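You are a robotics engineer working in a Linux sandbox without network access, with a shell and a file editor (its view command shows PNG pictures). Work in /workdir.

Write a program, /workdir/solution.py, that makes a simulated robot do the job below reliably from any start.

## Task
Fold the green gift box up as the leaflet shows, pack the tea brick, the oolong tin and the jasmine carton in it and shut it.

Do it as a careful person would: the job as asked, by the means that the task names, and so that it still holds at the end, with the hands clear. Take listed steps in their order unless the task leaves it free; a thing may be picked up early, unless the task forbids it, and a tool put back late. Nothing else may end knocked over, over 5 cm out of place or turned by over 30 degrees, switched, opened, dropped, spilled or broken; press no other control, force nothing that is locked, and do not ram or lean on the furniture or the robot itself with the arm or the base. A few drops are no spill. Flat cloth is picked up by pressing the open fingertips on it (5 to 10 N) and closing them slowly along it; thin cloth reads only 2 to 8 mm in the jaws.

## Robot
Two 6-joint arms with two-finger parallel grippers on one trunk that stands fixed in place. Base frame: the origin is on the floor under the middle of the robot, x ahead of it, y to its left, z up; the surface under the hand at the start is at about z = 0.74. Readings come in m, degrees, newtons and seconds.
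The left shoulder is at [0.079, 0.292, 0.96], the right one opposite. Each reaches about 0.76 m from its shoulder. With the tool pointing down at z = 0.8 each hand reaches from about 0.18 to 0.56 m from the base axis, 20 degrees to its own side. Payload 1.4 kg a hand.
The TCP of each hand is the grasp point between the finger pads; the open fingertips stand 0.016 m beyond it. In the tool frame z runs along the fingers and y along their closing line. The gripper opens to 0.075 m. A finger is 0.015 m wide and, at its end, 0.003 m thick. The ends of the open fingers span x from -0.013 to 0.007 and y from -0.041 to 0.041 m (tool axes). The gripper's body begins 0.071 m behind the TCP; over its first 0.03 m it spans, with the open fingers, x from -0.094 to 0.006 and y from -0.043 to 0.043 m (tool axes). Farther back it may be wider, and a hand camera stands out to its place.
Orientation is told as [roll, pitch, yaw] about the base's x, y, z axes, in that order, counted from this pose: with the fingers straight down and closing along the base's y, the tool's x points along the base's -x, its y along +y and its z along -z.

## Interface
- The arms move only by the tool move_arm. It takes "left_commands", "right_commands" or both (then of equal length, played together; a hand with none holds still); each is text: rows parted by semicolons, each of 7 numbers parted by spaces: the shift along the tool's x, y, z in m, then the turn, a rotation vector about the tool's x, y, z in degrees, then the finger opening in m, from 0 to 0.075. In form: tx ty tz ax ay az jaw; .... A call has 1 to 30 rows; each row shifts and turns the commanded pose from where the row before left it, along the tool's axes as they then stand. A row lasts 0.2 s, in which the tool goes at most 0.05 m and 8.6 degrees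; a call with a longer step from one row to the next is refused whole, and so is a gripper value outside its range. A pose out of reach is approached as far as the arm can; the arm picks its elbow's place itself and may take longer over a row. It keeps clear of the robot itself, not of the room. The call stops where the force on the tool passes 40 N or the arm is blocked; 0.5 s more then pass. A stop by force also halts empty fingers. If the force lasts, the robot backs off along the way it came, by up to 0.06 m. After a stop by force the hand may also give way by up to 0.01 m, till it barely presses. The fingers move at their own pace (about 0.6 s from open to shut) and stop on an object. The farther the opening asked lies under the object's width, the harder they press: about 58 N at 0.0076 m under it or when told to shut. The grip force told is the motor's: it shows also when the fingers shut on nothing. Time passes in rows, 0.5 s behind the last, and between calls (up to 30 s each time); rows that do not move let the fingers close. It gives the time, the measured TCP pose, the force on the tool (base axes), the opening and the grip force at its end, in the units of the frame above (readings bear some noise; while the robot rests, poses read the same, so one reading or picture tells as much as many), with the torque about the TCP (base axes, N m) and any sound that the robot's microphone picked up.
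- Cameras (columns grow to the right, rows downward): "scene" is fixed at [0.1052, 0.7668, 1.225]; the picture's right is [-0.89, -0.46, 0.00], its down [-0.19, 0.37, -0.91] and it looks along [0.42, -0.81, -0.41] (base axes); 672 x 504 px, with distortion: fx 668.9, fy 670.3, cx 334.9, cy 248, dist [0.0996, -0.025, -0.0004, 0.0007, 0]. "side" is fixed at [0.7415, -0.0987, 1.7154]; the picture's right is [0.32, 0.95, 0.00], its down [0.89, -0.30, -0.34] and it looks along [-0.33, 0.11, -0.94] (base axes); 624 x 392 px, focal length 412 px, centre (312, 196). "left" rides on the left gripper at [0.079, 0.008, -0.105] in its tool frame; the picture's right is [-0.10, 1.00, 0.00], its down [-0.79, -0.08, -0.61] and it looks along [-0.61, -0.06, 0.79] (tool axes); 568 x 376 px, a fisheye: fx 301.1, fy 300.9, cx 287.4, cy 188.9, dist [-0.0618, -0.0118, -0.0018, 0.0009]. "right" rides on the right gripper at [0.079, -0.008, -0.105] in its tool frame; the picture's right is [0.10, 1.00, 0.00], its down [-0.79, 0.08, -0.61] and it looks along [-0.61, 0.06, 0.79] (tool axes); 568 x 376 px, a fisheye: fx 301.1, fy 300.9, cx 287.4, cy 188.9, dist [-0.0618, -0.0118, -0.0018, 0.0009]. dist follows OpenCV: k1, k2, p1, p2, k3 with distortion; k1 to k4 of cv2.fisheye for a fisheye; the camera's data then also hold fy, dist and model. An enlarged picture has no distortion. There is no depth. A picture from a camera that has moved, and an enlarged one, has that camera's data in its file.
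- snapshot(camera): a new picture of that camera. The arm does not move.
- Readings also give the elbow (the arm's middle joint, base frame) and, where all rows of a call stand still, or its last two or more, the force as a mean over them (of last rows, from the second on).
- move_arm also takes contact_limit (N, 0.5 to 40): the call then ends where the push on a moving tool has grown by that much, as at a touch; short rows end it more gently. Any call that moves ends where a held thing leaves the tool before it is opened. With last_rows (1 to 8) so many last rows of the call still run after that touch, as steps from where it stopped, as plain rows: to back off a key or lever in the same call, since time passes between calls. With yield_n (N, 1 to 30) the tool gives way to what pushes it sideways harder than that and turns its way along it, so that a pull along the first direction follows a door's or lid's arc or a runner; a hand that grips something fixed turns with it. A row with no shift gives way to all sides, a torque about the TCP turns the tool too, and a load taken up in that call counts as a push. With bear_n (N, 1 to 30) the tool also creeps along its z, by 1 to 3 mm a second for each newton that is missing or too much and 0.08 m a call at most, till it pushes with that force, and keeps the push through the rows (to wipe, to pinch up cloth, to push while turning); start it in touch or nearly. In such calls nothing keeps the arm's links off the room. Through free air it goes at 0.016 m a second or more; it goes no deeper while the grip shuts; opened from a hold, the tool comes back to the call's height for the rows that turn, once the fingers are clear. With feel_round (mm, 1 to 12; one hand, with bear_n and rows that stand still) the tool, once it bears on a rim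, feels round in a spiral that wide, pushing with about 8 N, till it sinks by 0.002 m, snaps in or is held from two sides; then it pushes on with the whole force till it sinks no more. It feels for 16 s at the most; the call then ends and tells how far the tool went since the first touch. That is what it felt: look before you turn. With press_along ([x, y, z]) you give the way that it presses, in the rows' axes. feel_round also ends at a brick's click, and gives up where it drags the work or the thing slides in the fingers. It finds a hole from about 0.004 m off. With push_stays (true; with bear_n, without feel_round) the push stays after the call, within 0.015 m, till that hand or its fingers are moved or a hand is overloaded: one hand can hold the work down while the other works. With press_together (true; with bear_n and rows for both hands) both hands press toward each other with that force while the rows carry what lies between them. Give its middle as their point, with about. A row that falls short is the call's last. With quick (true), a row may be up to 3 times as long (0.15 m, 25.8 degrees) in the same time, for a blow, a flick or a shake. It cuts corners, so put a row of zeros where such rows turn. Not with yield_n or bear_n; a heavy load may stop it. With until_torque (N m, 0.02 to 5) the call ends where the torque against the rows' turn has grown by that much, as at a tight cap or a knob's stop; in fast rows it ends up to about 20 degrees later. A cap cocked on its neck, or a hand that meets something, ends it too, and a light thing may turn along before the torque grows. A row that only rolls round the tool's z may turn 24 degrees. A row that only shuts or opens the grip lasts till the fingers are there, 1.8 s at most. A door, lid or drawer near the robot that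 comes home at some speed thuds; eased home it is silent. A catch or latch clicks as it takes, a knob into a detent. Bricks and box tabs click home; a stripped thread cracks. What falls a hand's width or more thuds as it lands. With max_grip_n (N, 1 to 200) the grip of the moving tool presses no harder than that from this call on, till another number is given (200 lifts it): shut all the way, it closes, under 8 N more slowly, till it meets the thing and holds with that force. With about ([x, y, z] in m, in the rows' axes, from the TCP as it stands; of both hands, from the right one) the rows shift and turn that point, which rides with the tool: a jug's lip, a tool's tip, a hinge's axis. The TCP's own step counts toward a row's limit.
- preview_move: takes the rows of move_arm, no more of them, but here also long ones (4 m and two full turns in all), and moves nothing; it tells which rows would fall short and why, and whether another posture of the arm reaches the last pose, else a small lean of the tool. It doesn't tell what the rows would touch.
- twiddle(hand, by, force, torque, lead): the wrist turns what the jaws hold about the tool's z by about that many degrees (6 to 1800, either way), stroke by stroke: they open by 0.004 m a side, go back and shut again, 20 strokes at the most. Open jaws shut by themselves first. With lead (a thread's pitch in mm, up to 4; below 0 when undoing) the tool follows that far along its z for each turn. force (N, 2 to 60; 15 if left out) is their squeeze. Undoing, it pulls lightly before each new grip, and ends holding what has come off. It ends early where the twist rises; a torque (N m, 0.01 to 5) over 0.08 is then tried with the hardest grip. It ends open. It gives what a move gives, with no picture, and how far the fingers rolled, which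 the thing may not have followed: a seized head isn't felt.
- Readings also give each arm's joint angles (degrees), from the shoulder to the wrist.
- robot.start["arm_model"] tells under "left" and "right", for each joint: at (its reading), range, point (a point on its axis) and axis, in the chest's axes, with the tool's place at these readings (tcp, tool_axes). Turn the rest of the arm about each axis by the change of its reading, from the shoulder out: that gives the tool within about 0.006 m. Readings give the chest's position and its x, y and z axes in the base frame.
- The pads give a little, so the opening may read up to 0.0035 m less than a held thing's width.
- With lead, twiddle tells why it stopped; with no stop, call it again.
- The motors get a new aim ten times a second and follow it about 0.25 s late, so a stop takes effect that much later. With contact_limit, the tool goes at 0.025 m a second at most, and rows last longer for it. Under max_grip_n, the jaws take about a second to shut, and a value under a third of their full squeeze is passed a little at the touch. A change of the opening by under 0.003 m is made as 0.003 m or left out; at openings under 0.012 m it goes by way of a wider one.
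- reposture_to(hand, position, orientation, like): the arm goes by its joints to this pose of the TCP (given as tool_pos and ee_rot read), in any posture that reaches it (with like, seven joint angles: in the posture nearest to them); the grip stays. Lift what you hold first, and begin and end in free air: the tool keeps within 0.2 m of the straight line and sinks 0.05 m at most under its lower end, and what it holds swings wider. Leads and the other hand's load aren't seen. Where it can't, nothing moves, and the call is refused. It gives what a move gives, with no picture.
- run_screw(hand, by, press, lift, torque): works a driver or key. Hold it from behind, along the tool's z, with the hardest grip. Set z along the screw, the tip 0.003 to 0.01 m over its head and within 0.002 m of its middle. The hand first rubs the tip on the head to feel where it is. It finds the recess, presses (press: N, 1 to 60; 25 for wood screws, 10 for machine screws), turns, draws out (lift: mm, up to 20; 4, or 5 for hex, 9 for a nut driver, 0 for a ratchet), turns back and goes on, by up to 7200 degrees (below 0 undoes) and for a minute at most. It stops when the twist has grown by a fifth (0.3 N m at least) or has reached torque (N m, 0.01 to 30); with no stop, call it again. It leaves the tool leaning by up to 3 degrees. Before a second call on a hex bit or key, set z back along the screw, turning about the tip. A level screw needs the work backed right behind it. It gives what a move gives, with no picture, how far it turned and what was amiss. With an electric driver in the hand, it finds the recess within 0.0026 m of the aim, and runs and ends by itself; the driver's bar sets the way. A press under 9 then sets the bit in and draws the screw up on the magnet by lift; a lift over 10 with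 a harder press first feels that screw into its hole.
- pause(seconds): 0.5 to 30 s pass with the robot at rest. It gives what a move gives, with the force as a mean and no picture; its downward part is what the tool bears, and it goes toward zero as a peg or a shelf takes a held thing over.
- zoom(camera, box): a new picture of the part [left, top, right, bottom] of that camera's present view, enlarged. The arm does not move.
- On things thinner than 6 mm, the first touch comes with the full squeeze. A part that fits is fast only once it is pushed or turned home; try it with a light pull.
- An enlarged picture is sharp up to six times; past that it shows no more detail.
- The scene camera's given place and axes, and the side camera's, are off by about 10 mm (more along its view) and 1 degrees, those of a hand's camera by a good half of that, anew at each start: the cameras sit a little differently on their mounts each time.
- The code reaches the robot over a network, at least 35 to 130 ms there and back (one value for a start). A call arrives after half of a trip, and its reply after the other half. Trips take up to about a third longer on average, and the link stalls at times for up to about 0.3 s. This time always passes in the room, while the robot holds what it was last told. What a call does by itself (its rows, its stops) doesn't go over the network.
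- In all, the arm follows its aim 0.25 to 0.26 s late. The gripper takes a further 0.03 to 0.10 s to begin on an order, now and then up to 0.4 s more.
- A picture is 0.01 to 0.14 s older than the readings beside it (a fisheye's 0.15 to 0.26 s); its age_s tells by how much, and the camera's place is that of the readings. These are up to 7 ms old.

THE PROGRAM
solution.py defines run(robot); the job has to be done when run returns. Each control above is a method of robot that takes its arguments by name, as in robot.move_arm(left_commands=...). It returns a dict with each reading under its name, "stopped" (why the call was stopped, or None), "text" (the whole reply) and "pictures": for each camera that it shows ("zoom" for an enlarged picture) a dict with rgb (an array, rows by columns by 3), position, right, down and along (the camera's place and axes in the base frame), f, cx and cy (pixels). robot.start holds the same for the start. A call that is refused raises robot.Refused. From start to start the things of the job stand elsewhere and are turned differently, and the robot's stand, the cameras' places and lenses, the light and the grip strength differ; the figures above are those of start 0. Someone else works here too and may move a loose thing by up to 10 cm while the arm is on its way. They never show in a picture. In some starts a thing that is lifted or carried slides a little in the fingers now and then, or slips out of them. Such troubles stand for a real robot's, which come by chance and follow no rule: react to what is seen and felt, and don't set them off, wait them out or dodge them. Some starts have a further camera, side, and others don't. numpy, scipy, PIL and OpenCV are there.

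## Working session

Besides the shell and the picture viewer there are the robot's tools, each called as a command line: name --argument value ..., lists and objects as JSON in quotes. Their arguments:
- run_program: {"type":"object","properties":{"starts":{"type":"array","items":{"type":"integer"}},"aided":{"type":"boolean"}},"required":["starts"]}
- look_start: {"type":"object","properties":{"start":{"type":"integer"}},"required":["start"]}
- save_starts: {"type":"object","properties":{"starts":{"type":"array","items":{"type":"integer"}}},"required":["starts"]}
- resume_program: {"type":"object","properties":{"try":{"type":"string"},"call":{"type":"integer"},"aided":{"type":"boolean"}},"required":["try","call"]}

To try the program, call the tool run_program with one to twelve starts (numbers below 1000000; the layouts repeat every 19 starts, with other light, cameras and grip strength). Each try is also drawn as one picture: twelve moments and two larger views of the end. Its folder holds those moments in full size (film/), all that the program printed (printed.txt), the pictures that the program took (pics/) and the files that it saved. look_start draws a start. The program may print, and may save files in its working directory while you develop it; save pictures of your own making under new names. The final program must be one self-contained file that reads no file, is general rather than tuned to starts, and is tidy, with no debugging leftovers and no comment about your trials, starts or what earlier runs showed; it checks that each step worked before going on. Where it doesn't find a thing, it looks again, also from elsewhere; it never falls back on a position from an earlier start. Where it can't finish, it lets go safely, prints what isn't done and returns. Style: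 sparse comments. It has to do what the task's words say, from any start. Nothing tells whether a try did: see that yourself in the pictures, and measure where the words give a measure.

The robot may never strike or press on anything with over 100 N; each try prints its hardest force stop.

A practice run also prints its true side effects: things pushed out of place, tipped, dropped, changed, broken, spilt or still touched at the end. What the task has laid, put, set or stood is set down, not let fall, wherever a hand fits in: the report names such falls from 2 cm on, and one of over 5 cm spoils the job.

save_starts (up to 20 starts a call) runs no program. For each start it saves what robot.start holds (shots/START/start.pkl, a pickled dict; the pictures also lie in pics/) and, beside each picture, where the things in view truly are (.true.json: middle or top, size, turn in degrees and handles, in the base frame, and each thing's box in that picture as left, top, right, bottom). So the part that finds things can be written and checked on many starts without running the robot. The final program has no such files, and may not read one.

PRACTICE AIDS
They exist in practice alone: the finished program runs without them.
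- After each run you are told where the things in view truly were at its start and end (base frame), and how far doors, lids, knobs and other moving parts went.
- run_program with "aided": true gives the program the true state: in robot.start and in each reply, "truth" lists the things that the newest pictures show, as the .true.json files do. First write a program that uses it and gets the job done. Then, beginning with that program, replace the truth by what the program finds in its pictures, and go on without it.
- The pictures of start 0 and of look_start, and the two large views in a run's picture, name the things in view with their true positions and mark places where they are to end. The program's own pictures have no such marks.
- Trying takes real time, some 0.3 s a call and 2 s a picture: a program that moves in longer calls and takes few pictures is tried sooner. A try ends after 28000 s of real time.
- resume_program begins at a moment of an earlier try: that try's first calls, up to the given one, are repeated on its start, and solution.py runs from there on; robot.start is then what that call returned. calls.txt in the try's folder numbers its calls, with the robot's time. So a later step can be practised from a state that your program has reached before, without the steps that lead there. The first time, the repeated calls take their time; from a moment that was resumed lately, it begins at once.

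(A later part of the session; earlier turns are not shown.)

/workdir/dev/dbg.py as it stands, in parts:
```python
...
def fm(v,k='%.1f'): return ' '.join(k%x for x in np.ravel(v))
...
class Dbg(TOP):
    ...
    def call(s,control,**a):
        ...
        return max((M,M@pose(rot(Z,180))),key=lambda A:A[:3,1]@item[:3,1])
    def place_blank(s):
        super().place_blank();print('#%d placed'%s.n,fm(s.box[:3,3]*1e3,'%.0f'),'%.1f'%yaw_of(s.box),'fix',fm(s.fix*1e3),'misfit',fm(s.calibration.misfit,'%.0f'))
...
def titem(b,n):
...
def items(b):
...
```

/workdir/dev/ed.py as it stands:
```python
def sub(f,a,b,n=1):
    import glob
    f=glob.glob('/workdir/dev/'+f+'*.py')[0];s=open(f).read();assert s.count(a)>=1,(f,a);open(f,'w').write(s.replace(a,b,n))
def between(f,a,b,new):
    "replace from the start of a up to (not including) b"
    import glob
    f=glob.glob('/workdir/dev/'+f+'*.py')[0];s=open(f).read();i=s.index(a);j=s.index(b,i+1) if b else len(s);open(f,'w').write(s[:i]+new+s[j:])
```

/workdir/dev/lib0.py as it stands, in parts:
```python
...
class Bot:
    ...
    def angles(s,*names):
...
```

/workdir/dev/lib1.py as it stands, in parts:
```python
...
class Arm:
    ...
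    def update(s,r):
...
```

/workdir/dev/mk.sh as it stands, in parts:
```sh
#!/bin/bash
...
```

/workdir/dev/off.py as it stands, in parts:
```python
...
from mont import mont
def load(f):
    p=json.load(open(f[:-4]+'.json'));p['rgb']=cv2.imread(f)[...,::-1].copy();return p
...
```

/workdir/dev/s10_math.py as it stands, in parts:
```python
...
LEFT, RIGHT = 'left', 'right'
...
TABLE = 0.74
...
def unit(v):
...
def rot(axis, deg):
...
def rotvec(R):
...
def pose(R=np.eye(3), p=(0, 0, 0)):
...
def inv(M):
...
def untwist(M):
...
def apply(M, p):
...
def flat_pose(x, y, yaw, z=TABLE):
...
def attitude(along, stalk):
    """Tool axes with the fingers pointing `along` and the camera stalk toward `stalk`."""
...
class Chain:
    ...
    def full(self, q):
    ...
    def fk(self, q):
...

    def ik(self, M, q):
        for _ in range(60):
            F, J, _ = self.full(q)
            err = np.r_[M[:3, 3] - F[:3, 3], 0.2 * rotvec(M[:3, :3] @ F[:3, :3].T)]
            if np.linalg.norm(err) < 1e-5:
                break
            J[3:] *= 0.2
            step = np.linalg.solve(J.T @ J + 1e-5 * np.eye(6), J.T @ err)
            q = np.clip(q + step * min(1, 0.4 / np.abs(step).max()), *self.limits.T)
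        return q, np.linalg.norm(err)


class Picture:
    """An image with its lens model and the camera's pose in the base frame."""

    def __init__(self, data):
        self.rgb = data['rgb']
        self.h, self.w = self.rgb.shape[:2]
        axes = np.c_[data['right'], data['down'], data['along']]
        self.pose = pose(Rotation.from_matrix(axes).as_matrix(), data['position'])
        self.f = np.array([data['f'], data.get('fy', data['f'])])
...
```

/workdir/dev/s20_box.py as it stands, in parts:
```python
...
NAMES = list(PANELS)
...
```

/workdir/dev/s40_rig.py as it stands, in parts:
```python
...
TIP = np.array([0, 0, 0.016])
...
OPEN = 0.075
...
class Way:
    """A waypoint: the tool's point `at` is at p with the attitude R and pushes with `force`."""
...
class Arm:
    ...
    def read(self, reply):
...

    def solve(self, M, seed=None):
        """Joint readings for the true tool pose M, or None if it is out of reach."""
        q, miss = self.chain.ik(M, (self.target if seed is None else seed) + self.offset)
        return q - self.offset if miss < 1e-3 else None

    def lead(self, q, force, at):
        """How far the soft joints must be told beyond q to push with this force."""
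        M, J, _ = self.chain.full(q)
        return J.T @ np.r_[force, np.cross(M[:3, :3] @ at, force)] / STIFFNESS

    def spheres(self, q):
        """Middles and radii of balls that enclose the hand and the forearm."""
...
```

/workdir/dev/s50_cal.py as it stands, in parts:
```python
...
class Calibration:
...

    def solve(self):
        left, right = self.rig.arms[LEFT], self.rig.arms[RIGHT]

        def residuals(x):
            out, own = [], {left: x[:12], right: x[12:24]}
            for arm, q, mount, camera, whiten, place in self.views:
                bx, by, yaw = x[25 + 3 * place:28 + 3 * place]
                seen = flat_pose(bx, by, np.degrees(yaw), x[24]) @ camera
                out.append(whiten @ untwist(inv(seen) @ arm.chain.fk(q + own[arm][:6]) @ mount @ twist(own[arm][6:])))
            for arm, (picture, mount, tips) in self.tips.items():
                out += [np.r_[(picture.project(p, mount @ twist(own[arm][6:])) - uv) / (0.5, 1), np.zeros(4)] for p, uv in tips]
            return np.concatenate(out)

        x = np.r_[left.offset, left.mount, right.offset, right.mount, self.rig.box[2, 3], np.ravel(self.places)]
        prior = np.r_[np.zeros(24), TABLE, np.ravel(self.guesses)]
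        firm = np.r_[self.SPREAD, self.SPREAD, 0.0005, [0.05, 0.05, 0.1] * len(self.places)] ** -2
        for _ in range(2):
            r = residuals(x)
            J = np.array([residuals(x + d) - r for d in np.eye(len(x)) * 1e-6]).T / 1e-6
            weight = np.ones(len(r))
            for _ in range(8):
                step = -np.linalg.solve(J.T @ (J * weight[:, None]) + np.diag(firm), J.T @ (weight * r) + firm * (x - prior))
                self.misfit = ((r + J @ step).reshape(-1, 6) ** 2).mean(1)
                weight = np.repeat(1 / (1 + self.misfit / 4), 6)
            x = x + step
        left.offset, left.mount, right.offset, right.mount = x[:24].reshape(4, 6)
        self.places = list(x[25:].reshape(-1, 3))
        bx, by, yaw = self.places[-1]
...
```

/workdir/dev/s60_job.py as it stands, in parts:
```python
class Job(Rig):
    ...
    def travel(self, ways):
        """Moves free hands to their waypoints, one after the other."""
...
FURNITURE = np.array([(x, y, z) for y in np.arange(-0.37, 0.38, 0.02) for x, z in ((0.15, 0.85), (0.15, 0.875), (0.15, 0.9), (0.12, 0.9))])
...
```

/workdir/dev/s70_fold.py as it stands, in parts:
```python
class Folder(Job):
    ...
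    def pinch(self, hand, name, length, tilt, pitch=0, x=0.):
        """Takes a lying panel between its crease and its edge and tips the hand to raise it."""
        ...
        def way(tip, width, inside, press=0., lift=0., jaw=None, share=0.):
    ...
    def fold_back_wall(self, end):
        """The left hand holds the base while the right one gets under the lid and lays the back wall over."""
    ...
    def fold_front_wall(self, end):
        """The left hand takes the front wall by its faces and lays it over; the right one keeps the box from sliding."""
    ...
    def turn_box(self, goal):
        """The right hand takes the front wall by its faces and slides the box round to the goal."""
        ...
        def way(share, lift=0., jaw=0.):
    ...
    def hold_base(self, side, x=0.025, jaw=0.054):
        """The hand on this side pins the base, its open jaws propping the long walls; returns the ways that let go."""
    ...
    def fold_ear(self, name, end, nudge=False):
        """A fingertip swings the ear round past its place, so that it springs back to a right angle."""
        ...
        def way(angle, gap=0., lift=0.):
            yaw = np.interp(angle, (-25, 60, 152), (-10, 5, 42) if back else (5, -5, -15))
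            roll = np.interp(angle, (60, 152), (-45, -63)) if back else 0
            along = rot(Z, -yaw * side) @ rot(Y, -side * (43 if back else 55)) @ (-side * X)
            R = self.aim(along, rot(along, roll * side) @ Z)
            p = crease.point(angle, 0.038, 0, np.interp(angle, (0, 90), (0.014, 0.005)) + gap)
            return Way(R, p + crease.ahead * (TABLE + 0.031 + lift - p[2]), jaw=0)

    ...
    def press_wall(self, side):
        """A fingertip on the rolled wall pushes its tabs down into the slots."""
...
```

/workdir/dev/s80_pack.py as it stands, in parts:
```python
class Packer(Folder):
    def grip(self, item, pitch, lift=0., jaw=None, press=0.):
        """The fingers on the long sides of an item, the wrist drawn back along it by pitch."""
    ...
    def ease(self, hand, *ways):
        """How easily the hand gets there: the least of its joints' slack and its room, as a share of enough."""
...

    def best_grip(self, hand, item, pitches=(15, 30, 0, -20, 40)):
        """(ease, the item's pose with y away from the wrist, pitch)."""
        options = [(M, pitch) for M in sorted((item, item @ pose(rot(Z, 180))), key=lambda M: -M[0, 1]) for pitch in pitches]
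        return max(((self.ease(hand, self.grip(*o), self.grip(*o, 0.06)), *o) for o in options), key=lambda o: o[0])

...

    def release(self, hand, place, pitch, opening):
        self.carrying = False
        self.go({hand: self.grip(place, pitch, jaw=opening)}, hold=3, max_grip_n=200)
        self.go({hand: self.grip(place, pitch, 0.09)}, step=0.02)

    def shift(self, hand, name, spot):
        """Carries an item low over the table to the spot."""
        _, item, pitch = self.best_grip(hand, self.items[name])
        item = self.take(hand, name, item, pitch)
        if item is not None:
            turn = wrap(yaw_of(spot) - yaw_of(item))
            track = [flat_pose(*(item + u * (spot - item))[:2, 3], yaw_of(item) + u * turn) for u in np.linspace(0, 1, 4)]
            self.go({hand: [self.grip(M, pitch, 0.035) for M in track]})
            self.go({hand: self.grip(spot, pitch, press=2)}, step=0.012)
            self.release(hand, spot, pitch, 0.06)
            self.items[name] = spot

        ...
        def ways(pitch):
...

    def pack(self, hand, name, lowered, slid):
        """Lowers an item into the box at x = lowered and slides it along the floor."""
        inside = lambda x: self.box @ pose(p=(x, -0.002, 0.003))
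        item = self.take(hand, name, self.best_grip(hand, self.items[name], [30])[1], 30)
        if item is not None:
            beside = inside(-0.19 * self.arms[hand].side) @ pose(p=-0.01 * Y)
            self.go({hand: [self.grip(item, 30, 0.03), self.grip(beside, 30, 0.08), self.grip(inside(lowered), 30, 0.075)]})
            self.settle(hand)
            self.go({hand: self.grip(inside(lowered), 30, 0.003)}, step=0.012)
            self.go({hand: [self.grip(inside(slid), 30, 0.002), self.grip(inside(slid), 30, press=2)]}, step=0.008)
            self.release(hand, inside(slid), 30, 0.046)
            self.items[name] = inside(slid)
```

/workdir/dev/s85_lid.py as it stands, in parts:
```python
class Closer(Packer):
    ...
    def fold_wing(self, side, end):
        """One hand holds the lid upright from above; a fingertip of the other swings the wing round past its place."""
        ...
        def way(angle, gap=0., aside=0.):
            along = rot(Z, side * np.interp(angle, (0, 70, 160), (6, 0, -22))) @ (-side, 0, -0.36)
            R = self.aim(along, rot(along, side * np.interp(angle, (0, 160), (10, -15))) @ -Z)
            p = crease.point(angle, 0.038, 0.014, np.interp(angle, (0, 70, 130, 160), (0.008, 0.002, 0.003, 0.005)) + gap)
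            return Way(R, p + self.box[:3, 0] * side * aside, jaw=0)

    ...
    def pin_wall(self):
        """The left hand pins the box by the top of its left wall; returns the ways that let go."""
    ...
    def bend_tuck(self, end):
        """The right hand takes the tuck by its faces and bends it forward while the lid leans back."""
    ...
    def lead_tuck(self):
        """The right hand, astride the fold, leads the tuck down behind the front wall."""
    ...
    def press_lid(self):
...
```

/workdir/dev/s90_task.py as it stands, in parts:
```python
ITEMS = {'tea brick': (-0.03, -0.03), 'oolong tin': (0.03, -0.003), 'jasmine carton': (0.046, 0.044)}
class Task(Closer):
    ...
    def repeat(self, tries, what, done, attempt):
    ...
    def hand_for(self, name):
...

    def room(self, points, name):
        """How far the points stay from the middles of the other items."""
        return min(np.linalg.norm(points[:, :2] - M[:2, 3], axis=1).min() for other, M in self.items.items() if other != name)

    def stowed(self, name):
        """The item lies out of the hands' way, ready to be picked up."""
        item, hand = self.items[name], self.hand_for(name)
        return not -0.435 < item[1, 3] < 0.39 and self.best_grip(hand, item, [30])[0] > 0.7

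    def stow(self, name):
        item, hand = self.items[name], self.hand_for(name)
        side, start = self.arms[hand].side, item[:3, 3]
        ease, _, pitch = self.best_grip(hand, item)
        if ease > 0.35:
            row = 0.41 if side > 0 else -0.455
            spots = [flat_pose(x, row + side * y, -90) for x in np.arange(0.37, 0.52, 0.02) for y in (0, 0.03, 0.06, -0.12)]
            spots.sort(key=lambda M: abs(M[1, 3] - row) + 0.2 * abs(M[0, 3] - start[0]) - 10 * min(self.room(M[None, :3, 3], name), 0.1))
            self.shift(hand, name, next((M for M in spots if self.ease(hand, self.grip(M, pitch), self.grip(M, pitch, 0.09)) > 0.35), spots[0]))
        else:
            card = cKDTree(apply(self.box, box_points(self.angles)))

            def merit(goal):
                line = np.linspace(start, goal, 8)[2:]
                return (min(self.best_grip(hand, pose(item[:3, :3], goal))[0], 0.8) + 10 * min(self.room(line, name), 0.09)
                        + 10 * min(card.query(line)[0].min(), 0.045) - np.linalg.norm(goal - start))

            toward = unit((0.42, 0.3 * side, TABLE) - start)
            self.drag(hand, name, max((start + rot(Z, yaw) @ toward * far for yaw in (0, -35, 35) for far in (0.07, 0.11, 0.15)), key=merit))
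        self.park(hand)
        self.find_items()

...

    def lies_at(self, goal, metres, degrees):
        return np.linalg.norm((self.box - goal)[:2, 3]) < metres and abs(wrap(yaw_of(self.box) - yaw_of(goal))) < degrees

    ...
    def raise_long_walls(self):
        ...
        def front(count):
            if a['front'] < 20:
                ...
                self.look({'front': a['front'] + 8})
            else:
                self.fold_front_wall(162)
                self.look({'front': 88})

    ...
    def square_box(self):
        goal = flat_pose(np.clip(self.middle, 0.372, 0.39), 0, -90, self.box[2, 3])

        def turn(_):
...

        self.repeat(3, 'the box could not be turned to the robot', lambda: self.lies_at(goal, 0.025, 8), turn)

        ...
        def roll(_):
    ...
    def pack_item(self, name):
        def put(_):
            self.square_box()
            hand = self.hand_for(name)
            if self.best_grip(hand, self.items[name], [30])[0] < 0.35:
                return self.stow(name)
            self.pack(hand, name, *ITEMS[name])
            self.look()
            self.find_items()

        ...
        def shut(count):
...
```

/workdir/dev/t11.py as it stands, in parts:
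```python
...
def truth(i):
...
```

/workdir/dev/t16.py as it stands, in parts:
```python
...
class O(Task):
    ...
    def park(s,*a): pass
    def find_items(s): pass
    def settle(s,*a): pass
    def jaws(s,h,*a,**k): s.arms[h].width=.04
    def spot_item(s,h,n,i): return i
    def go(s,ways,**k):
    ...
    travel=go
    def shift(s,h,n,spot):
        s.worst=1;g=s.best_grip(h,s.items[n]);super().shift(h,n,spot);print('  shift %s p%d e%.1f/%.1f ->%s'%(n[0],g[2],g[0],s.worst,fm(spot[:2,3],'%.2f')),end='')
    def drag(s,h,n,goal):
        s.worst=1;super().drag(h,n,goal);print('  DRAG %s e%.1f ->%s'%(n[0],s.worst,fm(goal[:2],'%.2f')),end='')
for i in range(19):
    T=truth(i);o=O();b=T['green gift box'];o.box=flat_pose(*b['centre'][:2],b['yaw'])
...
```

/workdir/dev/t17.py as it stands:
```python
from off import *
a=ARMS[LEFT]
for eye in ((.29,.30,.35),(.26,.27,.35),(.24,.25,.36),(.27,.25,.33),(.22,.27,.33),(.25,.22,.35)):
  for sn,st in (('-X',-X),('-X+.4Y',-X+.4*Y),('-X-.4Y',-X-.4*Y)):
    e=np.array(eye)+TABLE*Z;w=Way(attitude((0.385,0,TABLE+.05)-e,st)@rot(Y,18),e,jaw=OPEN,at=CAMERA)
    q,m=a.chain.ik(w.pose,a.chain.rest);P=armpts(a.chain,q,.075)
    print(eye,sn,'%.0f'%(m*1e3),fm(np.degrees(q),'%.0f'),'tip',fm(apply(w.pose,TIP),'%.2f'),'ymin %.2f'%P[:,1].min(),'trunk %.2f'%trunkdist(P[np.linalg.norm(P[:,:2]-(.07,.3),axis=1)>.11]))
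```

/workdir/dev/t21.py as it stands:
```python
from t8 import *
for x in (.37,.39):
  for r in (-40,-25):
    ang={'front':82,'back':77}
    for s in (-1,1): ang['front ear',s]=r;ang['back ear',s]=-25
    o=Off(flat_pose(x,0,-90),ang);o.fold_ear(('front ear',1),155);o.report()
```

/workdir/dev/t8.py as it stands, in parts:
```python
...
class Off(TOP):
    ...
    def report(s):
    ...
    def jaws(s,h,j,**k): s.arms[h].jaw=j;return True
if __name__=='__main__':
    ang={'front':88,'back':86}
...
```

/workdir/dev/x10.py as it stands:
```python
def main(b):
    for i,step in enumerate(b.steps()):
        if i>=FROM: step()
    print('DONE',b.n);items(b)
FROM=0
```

```bash
cd /workdir/dev; python3 - <<'P'
from ed import *
between('s10','    def ik(self','class Picture','''    def ik(self, M, q, limits=None, lever=0.2):
        """The nearest joints within the limits, and how many metres and radians they miss M by."""
        low, high = (self.limits if limits is None else limits).T
        for _ in range(40):
            F, J, _ = self.full(q)
            err = np.r_[M[:3, 3] - F[:3, 3], lever * rotvec(M[:3, :3] @ F[:3, :3].T)]
            J[3:] *= lever
            J[:, (q <= low) & (err @ J < 0) | (q >= high) & (err @ J > 0)] = 0
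            step = np.linalg.solve(J.T @ J + 1e-5 * np.eye(6), J.T @ err)
            if np.abs(step).max() < 1e-5:
                break
            q = np.clip(q + step * min(1, 0.4 / np.abs(step).max()), low, high)
        return q, np.linalg.norm(err[:3]), np.linalg.norm(err[3:]) / lever


''')
between('s40','    def solve(self','    def lead(','''    def solve(self, M, seed=None):
        """Joint readings for the true tool pose M, leaning a little at a joint's end; None if it is out of reach."""
        limits = self.chain.limits + self.offset[:, None] + (0.035, -0.035)
        q = self.chain.ik(M, (self.target if seed is None else seed) + self.offset, limits)[0]
        q, metres, radians = self.chain.ik(M, q, limits, 0.02)
        return q - self.offset if metres < 1e-3 and radians < 0.16 else None

''')
between('s80','    def drag(','    def pack(','''    def rake(self, hand, item, goal):
        """(ease, waypoints) that draw an item to the goal with the flat side of both fingers."""
        start, toward = item[:3, 3], unit(goal - item[:3, 3])
        behind = np.abs(toward @ item[:3, :2]) @ (0.02, 0.035) + 0.006
        track = [(start, 0.012, 0.035), (start, 0.012, 0)] + [(p, 0, 0) for p in np.linspace(start, goal, 4)] + [(goal, 0.01, 0.05)]

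        def option(pitch):
            slope = np.tan(np.radians(pitch))
            R = attitude(-toward * slope - Z, toward)
            path = [Way(R, p - toward * (behind + gap + 0.012 * slope) + (0.011 + lift) * Z, jaw=0.035) for p, gap, lift in track]
            return min(self.ease(hand, path[0], path[1], path[-2]), 0.7), path

        return max(map(option, (10, 0, 25, 40, 50)), key=lambda o: o[0])

    def drag(self, hand, name, goal):
        path = self.rake(hand, self.items[name], goal)[1]
        self.travel({hand: path[0]})
        self.go({hand: path[1:]}, step=0.015)
        self.items[name] = pose(self.items[name][:3, :3], goal)

''')
sub('s90','''                return (min(self.best_grip(hand, pose(item[:3, :3], goal))[0], 0.8) + 10 * min(self.room(line, name), 0.09)
                        + 10 * min(card.query(line)[0].min(), 0.045) - np.linalg.norm(goal - start))
''','''                return (self.best_grip(hand, pose(item[:3, :3], goal), (15, 0))[0] + self.rake(hand, item, goal)[0] * 2
                        + 20 * min(self.room(line, name), 0.09) + 20 * min(card.query(line)[0].min(), 0.045) - np.linalg.norm(goal - start))
''')
sub('s90','for yaw in (0, -35, 35) for far in (0.07, 0.11, 0.15))','for yaw in (0, -25, 25) for far in (0.08, 0.14))')
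sub('s90','self.fold_front_wall(162)',"self.fold_front_wall(155 if a['front'] < 45 else 162)")
sub('s70','roll = np.interp(angle, (60, 152), (-45, -63)) if back else 0','roll = np.interp(angle, (60, 152), (-45, -63)) if back else np.interp(angle, (-25, 60), (-18, 0))')
import re
for f in ('off.py','t11.py','t17.py','dry.py'):
    s=open(f).read();s=re.sub(r'(\w+),(m|miss)=(a\.chain\.ik\([^;\n]*)',r'\1,\2=ik2(\3)',s);s=s.replace("ik2(a.chain.ik(s.M[h],a.q))","(lambda r:(r[0],r[1]+.2*r[2]))(a.chain.ik(s.M[h],a.q))");open(f,'w').write(s)
s=open('off.py').read().replace('def load(f):','def ik2(r): return r[0],r[1]+.2*r[2]\ndef load(f):');open('off.py','w').write(s)
P
grep -n "ik2\|r\[2\]" off.py dry.py | cut -c1-170; python3 t16.py | grep DRAG; python3 t21.py | head -8
```

```text
off.py:7:def ik2(r): return r[0],r[1]+.2*r[2]
off.py:55:        a=ARMS[h];q,miss=ik2(a.chain.ik(w.pose,a.target))
off.py:56:        if miss>1e-3: q,miss=ik2(a.chain.ik(w.pose,a.chain.rest))
dry.py:25:                s.M[h]=s.M[h]@twist(np.r_[v[:3],np.radians(v[3:6])]);a=s.a[h];a.q,m=(lambda r:(r[0],r[1]+.2*r[2]))(a.chain.ik(s.M[h],a.q));a.width=max(v[6],.039
16 mid 0.481  shift j p15 e1.0/1.0 ->0.49 -0.46  shift t p15 e1.0/1.0 ->0.37 0.41  DRAG o e1.0 ->0.54 0.29  shift o p15 e1.0/1.0 ->0.51 0.41
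18 mid 0.525  shift j p15 e1.0/1.0 ->0.41 -0.46  shift o p15 e1.0/1.0 ->0.49 0.41  DRAG t e-1.0 ->0.58 0.17  shift t p15 e1.0/1.0 ->0.39 0.41
fold_ear:161 r  mar J6:16 trunk 47 z 81/90 gap 9000 
fold_ear:162 r  mar J6:21 trunk 67 z 21/30 gap 9000 Rfe:4
fold_ear:163 r  mar J6:23 trunk 78 z 21/30 gap 9000 Rfe:-1
fold_ear:166 r  mar J6:23 trunk 133 z 22/35 gap 9000 
fold_ear:161 r  mar J3:20 trunk 49 z 81/90 gap 9000 
fold_ear:162 r  mar J3:22 trunk 71 z 21/30 gap 9000 
fold_ear:163 r  mar J6:23 trunk 85 z 21/30 gap 9000 Rfe:-1
fold_ear:166 r  mar J6:23 trunk 133 z 22/35 gap 9000 
```

```bash
cd /workdir/dev; cat > t22.py <<'P'
from off import *
a=ARMS[LEFT]
for x,y in ((.70,.08),(.72,.07),(.735,.07)):
  for yaw in (-35,-18,0):
    d=rot(Z,yaw)@X;o=''
    for p in (20,30,40,50,60):
        w=Way(attitude(d*np.tan(np.radians(p))-Z,-d),(x,y,TABLE+.011));q,m,r=a.chain.ik(w.pose,a.chain.rest);o+=' p%d:%.0f/J3=%.0f,J5=%.0f'%(p,m*1e3,np.degrees(q[2]),np.degrees(q[4]))
    print(x,y,yaw,o)
P
python3 t22.py; python3 - <<'P'
import sys;sys.path.insert(0,'/workdir/dev')
from t11 import *
print(truth(18)['tea brick'])
P
```

```text
0.7 0.08 -35  p20:48/J3=2,J5=85 p30:25/J3=25,J5=82 p40:15/J3=29,J5=78 p50:0/J3=47,J5=75 p60:0/J3=65,J5=73
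0.7 0.08 -18  p20:47/J3=2,J5=90 p30:24/J3=25,J5=91 p40:11/J3=2,J5=91 p50:0/J3=51,J5=91 p60:0/J3=68,J5=91
0.7 0.08 0  p20:48/J3=2,J5=96 p30:31/J3=2,J5=100 p40:18/J3=28,J5=104 p50:0/J3=45,J5=107 p60:0/J3=63,J5=110
0.72 0.07 -35  p20:63/J3=2,J5=85 p30:77/J3=2,J5=82 p40:38/J3=2,J5=79 p50:1/J3=12,J5=76 p60:0/J3=52,J5=73
0.72 0.07 -18  p20:63/J3=2,J5=90 p30:40/J3=2,J5=91 p40:22/J3=2,J5=91 p50:0/J3=30,J5=91 p60:0/J3=57,J5=91
0.72 0.07 0  p20:64/J3=2,J5=96 p30:70/J3=2,J5=100 p40:20/J3=25,J5=103 p50:46/J3=2,J5=107 p60:0/J3=50,J5=110
0.735 0.07 -35  p20:102/J3=2,J5=84 p30:42/J3=25,J5=82 p40:26/J3=25,J5=79 p50:14/J3=36,J5=76 p60:0/J3=41,J5=73
0.735 0.07 -18  p20:69/J3=2,J5=90 p30:85/J3=25,J5=90 p40:24/J3=25,J5=91 p50:11/J3=2,J5=91 p60:0/J3=47,J5=91
0.735 0.07 0  p20:88/J3=25,J5=96 p30:43/J3=25,J5=99 p40:27/J3=25,J5=103 p50:17/J3=33,J5=107 p60:0/J3=38,J5=110
{'name': 'tea brick', 'centre': [0.684, 0.079, 0.75], 'size': [0.04, 0.07, 0.02], 'yaw': -168.0, 'tilt': 0, 'foot_top_z': [0.74, 0.76], 'box': [286, 247, 328, 273]}
```

```bash
cd /workdir/dev; python3 - <<'P'
from ed import *
between('s80','    def best_grip(','    def release(','''    def best_grip(self, hand, item, pitches=(15, 30, 0, -20, 44), skews=(0, 15, -15, 30, -30)):
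        """(ease, how the jaws are turned on the item, pitch). Skewed jaws square the item as they shut."""
        best = (-2,)
        for skew in skews:
            for turn in (skew, skew + 180) if item[0, 1] > 0 else (skew + 180, skew):
                for pitch in pitches:
                    M = item @ pose(rot(Z, turn))
                    best = max(best, (self.ease(hand, self.grip(M, pitch), self.grip(M, pitch, 0.06)), turn, pitch), key=lambda o: o[0])
                    if best[0] > 0.7:
                        return best
        return best

    def take(self, hand, name, turn, pitch):
        """Grips the item where it is seen from just above it; returns the pose gripped, or None if it is not held."""
        arm = self.arms[hand]
        self.travel({hand: self.grip(self.items[name] @ pose(rot(Z, turn)), pitch, 0.07, OPEN)})
        if not self.spot_item(hand, name):
            return None
        item = self.items[name] @ pose(rot(Z, turn))
        self.go({hand: [self.grip(item, pitch, 0.04, 0.072), self.grip(item, pitch)]}, step=0.02)
        self.settle(hand)
        self.jaws(hand, 0, max_grip_n=35)
        self.carrying = 0.033 < arm.width < (0.056 if turn % 180 else 0.044)
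        if not self.carrying:
            self.release(hand, item, pitch, OPEN)
        return item if self.carrying else None

''')
between('s80','    def shift(','        if item is not None:','''    def shift(self, hand, name, turn, pitch, spot):
        """Carries an item low over the table to the spot."""
        item = self.take(hand, name, turn, pitch)
''')
sub('s80','self.release(hand, spot, pitch, 0.06)','self.release(hand, spot, pitch, 0.066)')
between('s80','    def rake(','    def pack(','')
sub('s80','''self.take(hand, name, self.best_grip(hand, self.items[name], [30])[1], 30)''','''self.take(hand, name, self.best_grip(hand, self.items[name], [30], [0])[1], 30)''')
between('s90','    def stowed(','    def lies_at(','''    def handy(self, name):
        return self.best_grip(self.hand_for(name), self.items[name], [30], [0])[0] > 0.7

    def stow(self, name):
        """Sets the item down beside the work, out of the hands' way and ready to be picked up."""
        hand, x = self.hand_for(name), self.items[name][0, 3]
        side, (_, turn, pitch) = self.arms[hand].side, self.best_grip(hand, self.items[name])
        row = 0.41 if side > 0 else -0.455
        spots = [flat_pose(far, row + side * y, -90) for far in np.arange(0.37, 0.52, 0.02) for y in (0, 0.03, 0.06, -0.12)]
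        spots.sort(key=lambda M: abs(M[1, 3] - row) + 0.2 * abs(M[0, 3] - x) - 10 * min(self.room(M, name), 0.1))
        spot = next((M for M in spots if self.ease(hand, self.grip(M, pitch), self.grip(M, pitch, 0.09)) > 0.35), spots[0])
        self.shift(hand, name, turn, pitch, spot)
        self.park(hand)
        self.find_items()

    def clear_table(self):
        for name in sorted(ITEMS, key=lambda name: -abs(self.items[name][1, 3])):
            self.repeat(5, f'the {name} could not be set aside',
                        lambda: not -0.43 < self.items[name][1, 3] < 0.39 and self.handy(name), lambda _: self.stow(name))

''')
between('s90','    def room(','    def handy(','''    def room(self, spot, name):
        return min(np.linalg.norm((M - spot)[:2, 3]) for other, M in self.items.items() if other != name)

''')
sub('s90','''            hand = self.hand_for(name)
            if self.best_grip(hand, self.items[name], [30])[0] < 0.35:
                return self.stow(name)
            self.pack(hand, name, *ITEMS[name])
''','''            if not self.handy(name):
                return self.stow(name)
            self.pack(self.hand_for(name), name, *ITEMS[name])
''')
between('dbg','    def spot_item(','    def place_blank','''    def spot_item(s,hand,name):
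        s.call('snapshot',camera=hand);M=titem(s,name);d=np.linalg.norm((M-s.items[name])[:2,3])
        if d>.01: print('MOVED',name,fm((M-s.items[name])[:2,3]*1e3))
        s.items[name]=max((M,M@pose(rot(Z,180))),key=lambda A:A[:3,1]@s.items[name][:3,1]);return d<.03
''')
between('t16','    def spot_item','    def go(','    def spot_item(s,h,n): return True\n')
between('t16','    def shift(','for i in','''    def shift(s,h,n,turn,pitch,spot):
        s.worst=1;g=s.best_grip(h,s.items[n]);super().shift(h,n,turn,pitch,spot);print('  %s t%d p%d e%.1f/%.1f ->%s'%(n[0],turn,pitch,g[0],s.worst,fm(spot[:2,3],'%.2f')),end='')
''')
P
time python3 t16.py
```

```text
0 mid 0.391  t t180 p15 e1.0/1.0 ->0.49 0.41  j t180 p15 e1.0/1.0 ->0.37 -0.46  o t0 p15 e1.0/1.0 ->0.39 0.41
1 mid 0.408  o t0 p15 e1.0/1.0 ->0.39 0.41  t t0 p15 e1.0/1.0 ->0.49 0.41
2 mid 0.357  t t180 p-20 e1.0/1.0 ->0.37 0.41  o t180 p0 e1.0/1.0 ->0.47 0.41  j t0 p15 e1.0/1.0 ->0.43 -0.46
3 mid 0.320  j t0 p15 e1.0/1.0 ->0.39 -0.46  t t0 p15 e1.0/1.0 ->0.49 0.41  o t0 p15 e1.0/1.0 ->0.39 0.41
4 mid 0.364  t t180 p-20 e1.0/1.0 ->0.37 0.29  t t0 p15 e1.0/1.0 ->0.45 0.41  j t180 p-20 e1.0/1.0 ->0.37 -0.46
5 mid 0.494  o t180 p15 e0.8/0.8 ->0.51 0.41  t t180 p15 e1.0/1.0 ->0.39 0.41  j t180 p15 e1.0/1.0 ->0.43 -0.46
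6 mid 0.400  o t0 p15 e1.0/1.0 ->0.49 0.41  t t0 p15 e1.0/1.0 ->0.37 0.41
7 mid 0.441  t t0 p0 e0.9/0.9 ->0.37 0.41  j t0 p15 e1.0/1.0 ->0.51 -0.46
8 mid 0.470  o t180 p15 e1.0/1.0 ->0.37 0.41  t t0 p15 e1.0/1.0 ->0.51 0.41  j t0 p15 e1.0/1.0 ->0.51 -0.46
9 mid 0.410  t t180 p15 e1.0/1.0 ->0.37 0.41  j t0 p0 e1.0/1.0 ->0.37 -0.46  o t0 p15 e1.0/1.0 ->0.49 0.41
10 mid 0.371  o t0 p15 e1.0/1.0 ->0.37 0.41  j t-15 p-20 e0.7/0.8 ->0.37 -0.46  t t180 p15 e1.0/1.0 ->0.51 0.41
11 mid 0.374  j t180 p15 e1.0/1.0 ->0.37 -0.46  t t0 p15 e1.0/1.0 ->0.45 0.41
12 mid 0.489  j t0 p15 e1.0/1.0 ->0.51 -0.46  t t0 p15 e1.0/1.0 ->0.51 0.41  o t180 p30 e1.0/1.0 ->0.41 0.41
13 mid 0.361  t t180 p15 e1.0/1.0 ->0.47 0.41  j t0 p15 e1.0/1.0 ->0.37 -0.46
14 mid 0.338  o t180 p15 e1.0/1.0 ->0.37 0.41  t t180 p15 e1.0/1.0 ->0.47 0.41  j t0 p15 e1.0/1.0 ->0.37 -0.46
15 mid 0.392  t t0 p15 e1.0/1.0 ->0.37 0.41  o t0 p15 e1.0/1.0 ->0.49 0.41
16 mid 0.481  j t180 p15 e1.0/1.0 ->0.49 -0.46  t t0 p15 e1.0/1.0 ->0.37 0.41  o t15 p0 e0.9/0.7 ->0.51 0.41
17 mid 0.387  o t180 p15 e1.0/1.0 ->0.37 0.41  t t0 p-20 e1.0/1.0 ->0.37 0.29  t t0 p15 e1.0/1.0 ->0.47 0.41  j t0 p15 e1.0/1.0 ->0.37 -0.46
18 mid 0.525  j t0 p15 e1.0/1.0 ->0.41 -0.46  o t180 p15 e1.0/1.0 ->0.49 0.41  t t15 p44 e1.0/1.0 ->0.39 0.41
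real	0m7.695s
user	0m7.593s
sys	0m0.119s
```

```bash
cd /workdir/dev; cat > t23.py <<'P'
from off import *
class O(Task):
    def __init__(s,B,ang): s.box=B;s.angles=dict.fromkeys(NAMES,0.);s.angles.update(ang);s.arms=ARMS;s.heard='';s.items={}
    def go(s,ways,**k):
        f=sys._getframe(1);key='%s:%d'%(f.f_code.co_name,f.f_lineno)
        for h,w in ways.items():
            a=s.arms[h]
            for x in (w if isinstance(w,list) else [w]):
                if x.jaw is not None: a.jaw=x.jaw
                q,m,r=a.chain.ik(x.pose,a.chain.rest,a.chain.limits+(-.5,.5));q=q+a.lead(q,x.force,x.at);mar=np.degrees(np.minimum(q-a.chain.limits[:,0],a.chain.limits[:,1]-q))
                mid,rad=a.spheres(q);room=(cKDTree(FURNITURE).query(mid)[0]-rad).min()
                v=(-99,0) if m>1e-3 else (mar.min(),mar.argmin()+1);o=W.get((key,h),((999,0),9));W[key,h]=min(o[0],v),min(o[1],room)
        return True
    travel=go
    def sweep(s,hand,crease,start,end,way,*a,**k): s.go({hand:[way(t) for t in np.linspace(start,end,4)]});return end
    def follow(s,hand,ways,*a): s.go({hand:ways})
    def settle(s,*a): pass
    def park(s,*a): pass
    def call(s,*a,**k): pass
    def jaws(s,h,j,**k): s.arms[h].jaw=j;s.arms[h].width=.04 if k else .003;return True
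    def spot_item(s,*a): return True
W={}
for dx,dy,t in ((-.015,.02,8),(.015,-.02,8),(-.015,-.02,-8),(.015,.02,-8)):
    B=flat_pose(.38+dx*2.6,dy,180+t);o=O(B,{});ARMS[RIGHT].width=ARMS[LEFT].width=.06
    o.pinch(RIGHT,'tuck',.0508,25);o.fold_back_wall(162);o.angles['back']=62;o.fold_back_wall(162);o.angles['back']=80;o.pinch(LEFT,'front',.0575,30,15,.02);o.angles['front']=22;o.fold_front_wall(155);o.angles['front']=90
    o.turn_box(flat_pose(.38,0,-90));o.box=flat_pose(.38+dx*1.5,dy,-90+t)
    for s in (1,-1):
        o.angles.update({('front ear',s):-30,('back ear',s):-25});o.go(o.hold_base(s));o.fold_ear(('back ear',s),155);o.fold_ear(('front ear',s),155);o.roll(s);o.press_wall(s)
    o.angles.update(back=90,tuck=10)
    for h,n in zip((LEFT,LEFT,RIGHT),ITEMS): o.items[n]=flat_pose(.4,.42*ARMS[h].side,-90);o.pack(h,n,*ITEMS[n])
    o.fold_wing(1,158);o.fold_wing(-1,158);o.go(o.pin_wall());o.bend_tuck(120);o.angles.update(lid=-13,tuck=65);o.lead_tuck();o.press_lid()
for (k,h),((m,j),room) in W.items():
    if m<8 or room<.01: print(k,h[0],'J%d %.0f'%(j,m),'room %.0f'%(room*1e3))
P
time python3 t23.py
```

```text
fold_front_wall:100 l J4 7 room 55
turn_box:122 r J0 -99 room 74
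fold_ear:161 r J0 -99 room 26
fold_ear:162 r J0 -99 room 18
fold_ear:163 r J0 -99 room 30
roll:193 l J0 -99 room 97
roll:193 r J0 -99 room 97
roll:199 r J0 -99 room -3
roll:204 r J3 15 room 8
fold_ear:161 l J0 -99 room 26
fold_ear:162 l J0 -99 room 18
fold_ear:163 l J0 -99 room 30
roll:199 l J0 -99 room -3
roll:204 l J3 15 room 8
pack:68 l J3 29 room 1
pack:68 r J3 29 room 1
fold_wing:21 l J4 4 room 214
fold_wing:26 r J0 -99 room 174
fold_wing:27 r J4 -12 room 188
fold_wing:28 r J4 -7 room 101
fold_wing:31 r J6 -2 room 87
fold_wing:32 l J0 -99 room 164
fold_wing:21 r J4 4 room 214
fold_wing:26 l J0 -99 room 162
fold_wing:27 l J4 -13 room 187
fold_wing:28 l J4 -7 room 101
fold_wing:31 l J6 -3 room 86
fold_wing:32 r J0 -99 room 164
lead_tuck:82 r J0 -99 room 173
lead_tuck:83 r J4 -4 room 187
real	0m8.559s
user	0m8.217s
sys	0m0.112s
```

```bash
cd /workdir/dev; python3 - <<'P'
s=open('t23.py').read()
s=s.replace("q,m,r=a.chain.ik(x.pose,a.chain.rest,a.chain.limits+(-.5,.5));q=q+a.lead","q=a.solve(x.pose);q=a.solve(x.pose,a.chain.rest) if q is None else q;m=q is None;q=a.target if m else q;a.target=q;lean=np.degrees(np.linalg.norm(untwist(inv(x.pose)@a.chain.fk(q))[3:]));q=q+a.lead")
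s=s.replace("(mar.min(),mar.argmin()+1)","(mar.min()-lean,mar.argmin()+1)").replace("for dx,dy,t in ((-.015,.02,8),(.015,-.02,8),(-.015,-.02,-8),(.015,.02,-8)):","X0=float(sys.argv[1]);K=float(sys.argv[2])\nfor dx,dy,t in K*np.array(((-.015,.02,8),(.015,-.02,8),(-.015,-.02,-8),(.015,.02,-8))):").replace(".38+dx*1.5","X0+dx")
s=s.replace("print(k,h[0],'J%d %.0f'%(j,m),'room %.0f'%(room*1e3))","print(k,h[0],'J%d %.0f'%(j,m),'room %.0f'%(room*1e3),end=' | ')")
open('t23.py','w').write(s)
P
for a in "0.375 1" "0.375 0.4" "0.39 0.4" "0.36 0.4"; do echo "== $a"; python3 t23.py $a; echo; done; sed -n '21p;26,28p;31,32p;82,83p' s85_lid.py; sed -n '122p;161,163p;193p;199p' s70_fold.py
```

```text
== 0.375 1
fold_front_wall:100 l J4 7 room 55 | turn_box:122 r J4 -2 room 74 | fold_ear:161 r J4 -4 room 28 | fold_ear:162 r J4 0 room 20 | fold_ear:163 r J6 7 room 32 | roll:193 l J4 2 room 100 | roll:193 r J4 2 room 100 | roll:199 r J4 2 room -0 | roll:204 r J3 16 room 10 | fold_ear:161 l J4 -4 room 28 | fold_ear:162 l J4 0 room 20 | fold_ear:163 l J6 7 room 32 | roll:199 l J4 2 room -0 | roll:204 l J3 16 room 10 | pack:68 l J3 29 room 3 | pack:68 r J3 29 room 3 | fold_wing:21 l J4 8 room 224 | fold_wing:26 r J0 -99 room 47 | fold_wing:27 r J0 -99 room 76 | fold_wing:28 r J0 -99 room 76 | fold_wing:31 r J6 0 room 88 | fold_wing:32 l J0 -99 room 207 | fold_wing:21 r J4 8 room 224 | fold_wing:26 l J0 -99 room 207 | fold_wing:27 l J0 -99 room 215 | fold_wing:28 l J0 -99 room 103 | fold_wing:31 l J6 0 room 88 | fold_wing:32 r J4 -2 room 207 | lead_tuck:82 r J0 -99 room 99 | lead_tuck:83 r J4 4 room 205 | 
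== 0.375 0.4
fold_ear:161 r J4 5 room 51 | fold_ear:161 l J4 5 room 51 | fold_wing:26 r J0 -99 room 63 | fold_wing:32 l J4 5 room 216 | fold_wing:26 l J0 -99 room 216 | fold_wing:32 r J4 5 room 216 | lead_tuck:82 r J4 2 room 214 | 
== 0.39 0.4
fold_ear:161 r J4 -1 room 64 | fold_ear:161 l J4 -1 room 64 | fold_wing:26 r J0 -99 room 78 | fold_wing:32 l J0 -99 room 207 | fold_wing:26 l J0 -99 room 210 | fold_wing:32 r J0 -99 room 207 | lead_tuck:82 r J0 -99 room 107 | 
== 0.36 0.4
fold_wing:26 r J4 2 room 215 | fold_wing:26 l J4 2 room 215 | lead_tuck:82 r J4 8 room 225 | 
        self.travel({other: holder(lid, 0.062, 0.05)})
        self.travel({hand: way(rest, 0.015, 0.05)})
        self.go({hand: way(rest, 0.015)})
        self.go({hand: [way(a) for a in np.linspace(rest, 120, 7)]}, step=0.012)
        self.go({hand: [way(a) for a in np.linspace(reached, 80, 5)] + [way(80, aside=0.07)]}, step=0.015)
        self.go({other: [holder(upright)] + [holder(upright, jaw=0.04)] * 3 + [holder(upright, 0.062, 0.04)]}, step=0.02)
        self.travel({RIGHT: astride(lid, tuck, 0.045, 0.02)})
        self.go({RIGHT: astride(lid, tuck, 0.005, 0.012)})
        self.travel({RIGHT: way(0, 0.06, 0.035)})
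        self.travel({hand: way(rest, 0.03, 0.06)})
        self.go({hand: way(rest, 0.015)})
        self.go({hand: [way(a) for a in np.linspace(rest, end, 10)]}, step=0.012)
        self.travel({other: holder(rest, 0.09, 0.035), hand: nudge(behind, 0.16)})
        self.go({hand: [nudge(behind), nudge(behind, 0.16), scoop(0.15, 0.05), scoop(0.14, 0.004)]})
```

```bash
cd /workdir/dev; cat > t14.py <<'P'
from t8 import *
class O(Off):
    def sweep(s,hand,crease,start,end,way,*a,**k):
        s.go({hand:[way(t) for t in np.linspace(start,end,4)]});return end
    def follow(s,hand,ways,*a): s.go({hand:ways})
    def park(s,*a): pass
ang={'front':90,'back':90,'tuck':10}
for s in (-1,1): ang.update({('front ear',s):90,('back ear',s):90,('outer',s):90,('top',s):82,('inner',s):98})
if __name__=='__main__':
  o=O(flat_pose(.365,0,-90),ang);o.fold_wing(1,158);o.report()
P
python3 t14.py; sed -i 's/@ (-side, 0, -0.36)/@ (-side, 0, -np.interp(angle, (0, 90), (0.5, 0.36)))/' s85_lid.py; python3 t14.py | sed -n '5,8p'; python3 - <<'P'
from ed import *
sub('s40','radians < 0.16','radians < 0.25')
sub('s90','flat_pose(np.clip(self.middle, 0.372, 0.39), 0, -90, self.box[2, 3])','flat_pose(0.365, 0, -90, self.box[2, 3])')
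sub('s90','self.lies_at(goal, 0.025, 8)','self.lies_at(goal, 0.016, 6)')
P
python3 t23.py 0.365 0.8; ./mk.sh x10.py
```

```text
fold_wing:21 l  mar J4:19 trunk 150 z 223/198 gap 9000 
fold_wing:22 l  mar J4:35 trunk 150 z 151/199 gap 9000 tuck:1
fold_wing:25 l  mar J4:27 trunk 124 z 151/197 gap 9000 lid:-1 tuck:-1
fold_wing:26 r  mar J6:12 trunk 106 z 116/67 gap 145 
fold_wing:27 r  mar J5:18 trunk 127 z 116/67 gap 96 
fold_wing:28 r  mar J5:18 trunk 131 z 117/68 gap 48 Rwin:-1
sweep:4 r  mar J3:30 trunk 119 z 118/70 gap 30 
fold_wing:31 r  mar J5:18 trunk 119 z 118/70 gap 30 
fold_wing:32 l  mar J4:12 trunk 127 z 150/195 gap 137 lid:-1 tuck:-1
fold_wing:27 r  mar J5:25 trunk 131 z 116/86 gap 83 
fold_wing:28 r  mar J5:21 trunk 136 z 117/70 gap 48 Rwin:-1
sweep:4 r  mar J3:30 trunk 119 z 118/70 gap 30 
fold_wing:31 r  mar J5:19 trunk 119 z 118/70 gap 30 
turn_box:122 r J0 -99 room 80 | fold_ear:161 r J0 -99 room 28 | fold_ear:162 r J6 6 room 20 | roll:199 r J4 15 room 1 | roll:204 r J3 16 room 9 | fold_ear:161 l J0 -99 room 28 | fold_ear:162 l J6 7 room 20 | roll:199 l J4 15 room 1 | roll:204 l J3 16 room 9 | pack:68 l J3 29 room 1 | pack:68 r J3 29 room 1 | fold_wing:26 r J0 -99 room 62 | fold_wing:31 r J6 3 room 88 | fold_wing:32 l J4 4 room 217 | fold_wing:26 l J0 -99 room 217 | fold_wing:31 l J6 3 room 88 | fold_wing:32 r J4 4 room 216 | lead_tuck:82 r J0 -99 room 106 | 
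```

```bash
cd /workdir/dev; python3 - <<'P'
s=open('t23.py').read()
s=s.replace("m=q is None;","m=q is None;m and BAD.append((key,h,x.pose));").replace("W={}","W={};BAD=[]")
s+='''
print()
rng=np.random.default_rng(0)
for k,h,M in BAD:
    if h==LEFT: continue
    ch=ARMS[h].chain;R=[ch.ik(M,rng.uniform(*ch.limits.T),ch.limits+(-1,1)) for _ in range(12)];R=[(np.minimum(q-ch.limits[:,0],ch.limits[:,1]-q).min(),q) for q,m,r in R if m<1e-3]
    b=max(R,key=lambda r:r[0]) if R else None;print(k,fm(apply(M,TIP),'%.3f'),b and ('%.0f'%np.degrees(b[0]),fm(np.degrees(b[1]),'%.0f')),'rest->',fm(np.degrees(ch.ik(M,ch.rest)[0]),'%.0f'))
'''
open('t23.py','w').write(s)
P
python3 t23.py 0.365 0.8 | tail -n +2
```

```text
fold_ear:161 0.514 -0.107 0.830 ('-46', '6 90 36 -116 -44 -150') rest-> 6 81 21 88 44 30
fold_wing:26 0.476 -0.176 0.861 ('-1', '-2 57 60 89 30 -110') rest-> -2 56 61 88 30 -109
lead_tuck:82 0.463 -0.047 0.961 ('-2', '23 51 34 90 55 -69') rest-> 23 49 37 88 55 -69
turn_box:122 0.377 0.074 0.843 ('-1', '46 72 19 89 90 52') rest-> 46 71 21 88 90 52
```

```bash
cd /workdir/dev; python3 - <<'P'
from ed import *
sub('s10','''            J[:, (q <= low) & (err @ J < 0) | (q >= high) & (err @ J > 0)] = 0
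            step = np.linalg.solve(J.T @ J + 1e-5 * np.eye(6), J.T @ err)
''','''            for _ in range(2):
                step = np.linalg.solve(J.T @ J + (1e-5 + 0.1 * err @ err) * np.eye(6), J.T @ err)
                J[:, (q <= low) & (step < 0) | (q >= high) & (step > 0)] = 0
''')
P
python3 t23.py 0.365 0.8; python3 t23.py 0.365 1.2
```

```text
turn_box:122 r J4 2 room 80 | fold_ear:161 r J4 -0 room 28 | fold_ear:162 r J6 6 room 20 | roll:199 r J4 15 room 1 | roll:204 r J3 16 room 9 | fold_ear:161 l J4 -0 room 28 | fold_ear:162 l J6 7 room 20 | roll:199 l J4 15 room 1 | roll:204 l J3 16 room 9 | pack:68 l J3 29 room 1 | pack:68 r J3 29 room 1 | fold_wing:26 r J4 1 room 212 | fold_wing:31 r J6 3 room 88 | fold_wing:32 l J4 4 room 217 | fold_wing:26 l J4 1 room 212 | fold_wing:31 l J6 3 room 88 | fold_wing:32 r J4 4 room 216 | lead_tuck:82 r J4 1 room 216 | 
fold_back_wall:67 r J4 8 room 7 | pinch:29 l J4 5 room 60 | fold_front_wall:97 l J4 5 room 13 | fold_front_wall:100 l J4 1 room 47 | turn_box:122 r J4 -2 room 69 | turn_box:123 r J4 3 room 31 | turn_box:128 r J4 3 room 31 | fold_ear:161 r J4 -5 room 14 | fold_ear:162 r J6 -1 room 1 | fold_ear:163 r J6 2 room 13 | fold_ear:166 r J6 5 room 46 | roll:193 l J4 1 room 86 | roll:193 r J4 1 room 86 | roll:199 r J4 1 room -18 | roll:204 r J3 11 room -7 | roll:206 r J3 28 room 8 | roll:211 r J3 35 room 8 | fold_ear:161 l J4 -5 room 14 | fold_ear:162 l J6 -1 room 1 | fold_ear:163 l J6 2 room 13 | fold_ear:166 l J6 5 room 46 | roll:199 l J4 1 room -18 | roll:204 l J3 11 room -7 | roll:206 l J3 28 room 8 | roll:211 l J3 35 room 8 | pack:68 l J3 26 room -12 | pack:68 r J3 26 room -12 | fold_wing:26 r J4 -3 room 199 | fold_wing:27 r J4 1 room 206 | fold_wing:28 r J4 4 room 89 | fold_wing:31 r J6 -1 room 76 | fold_wing:32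 l J4 1 room 209 | fold_wing:26 l J4 -3 room 199 | fold_wing:27 l J4 1 room 206 | fold_wing:28 l J4 4 room 89 | fold_wing:31 l J6 -1 room 76 | fold_wing:32 r J4 1 room 209 | lead_tuck:82 r J4 -2 room 210 | lead_tuck:83 r J4 5 room 208 | 
```

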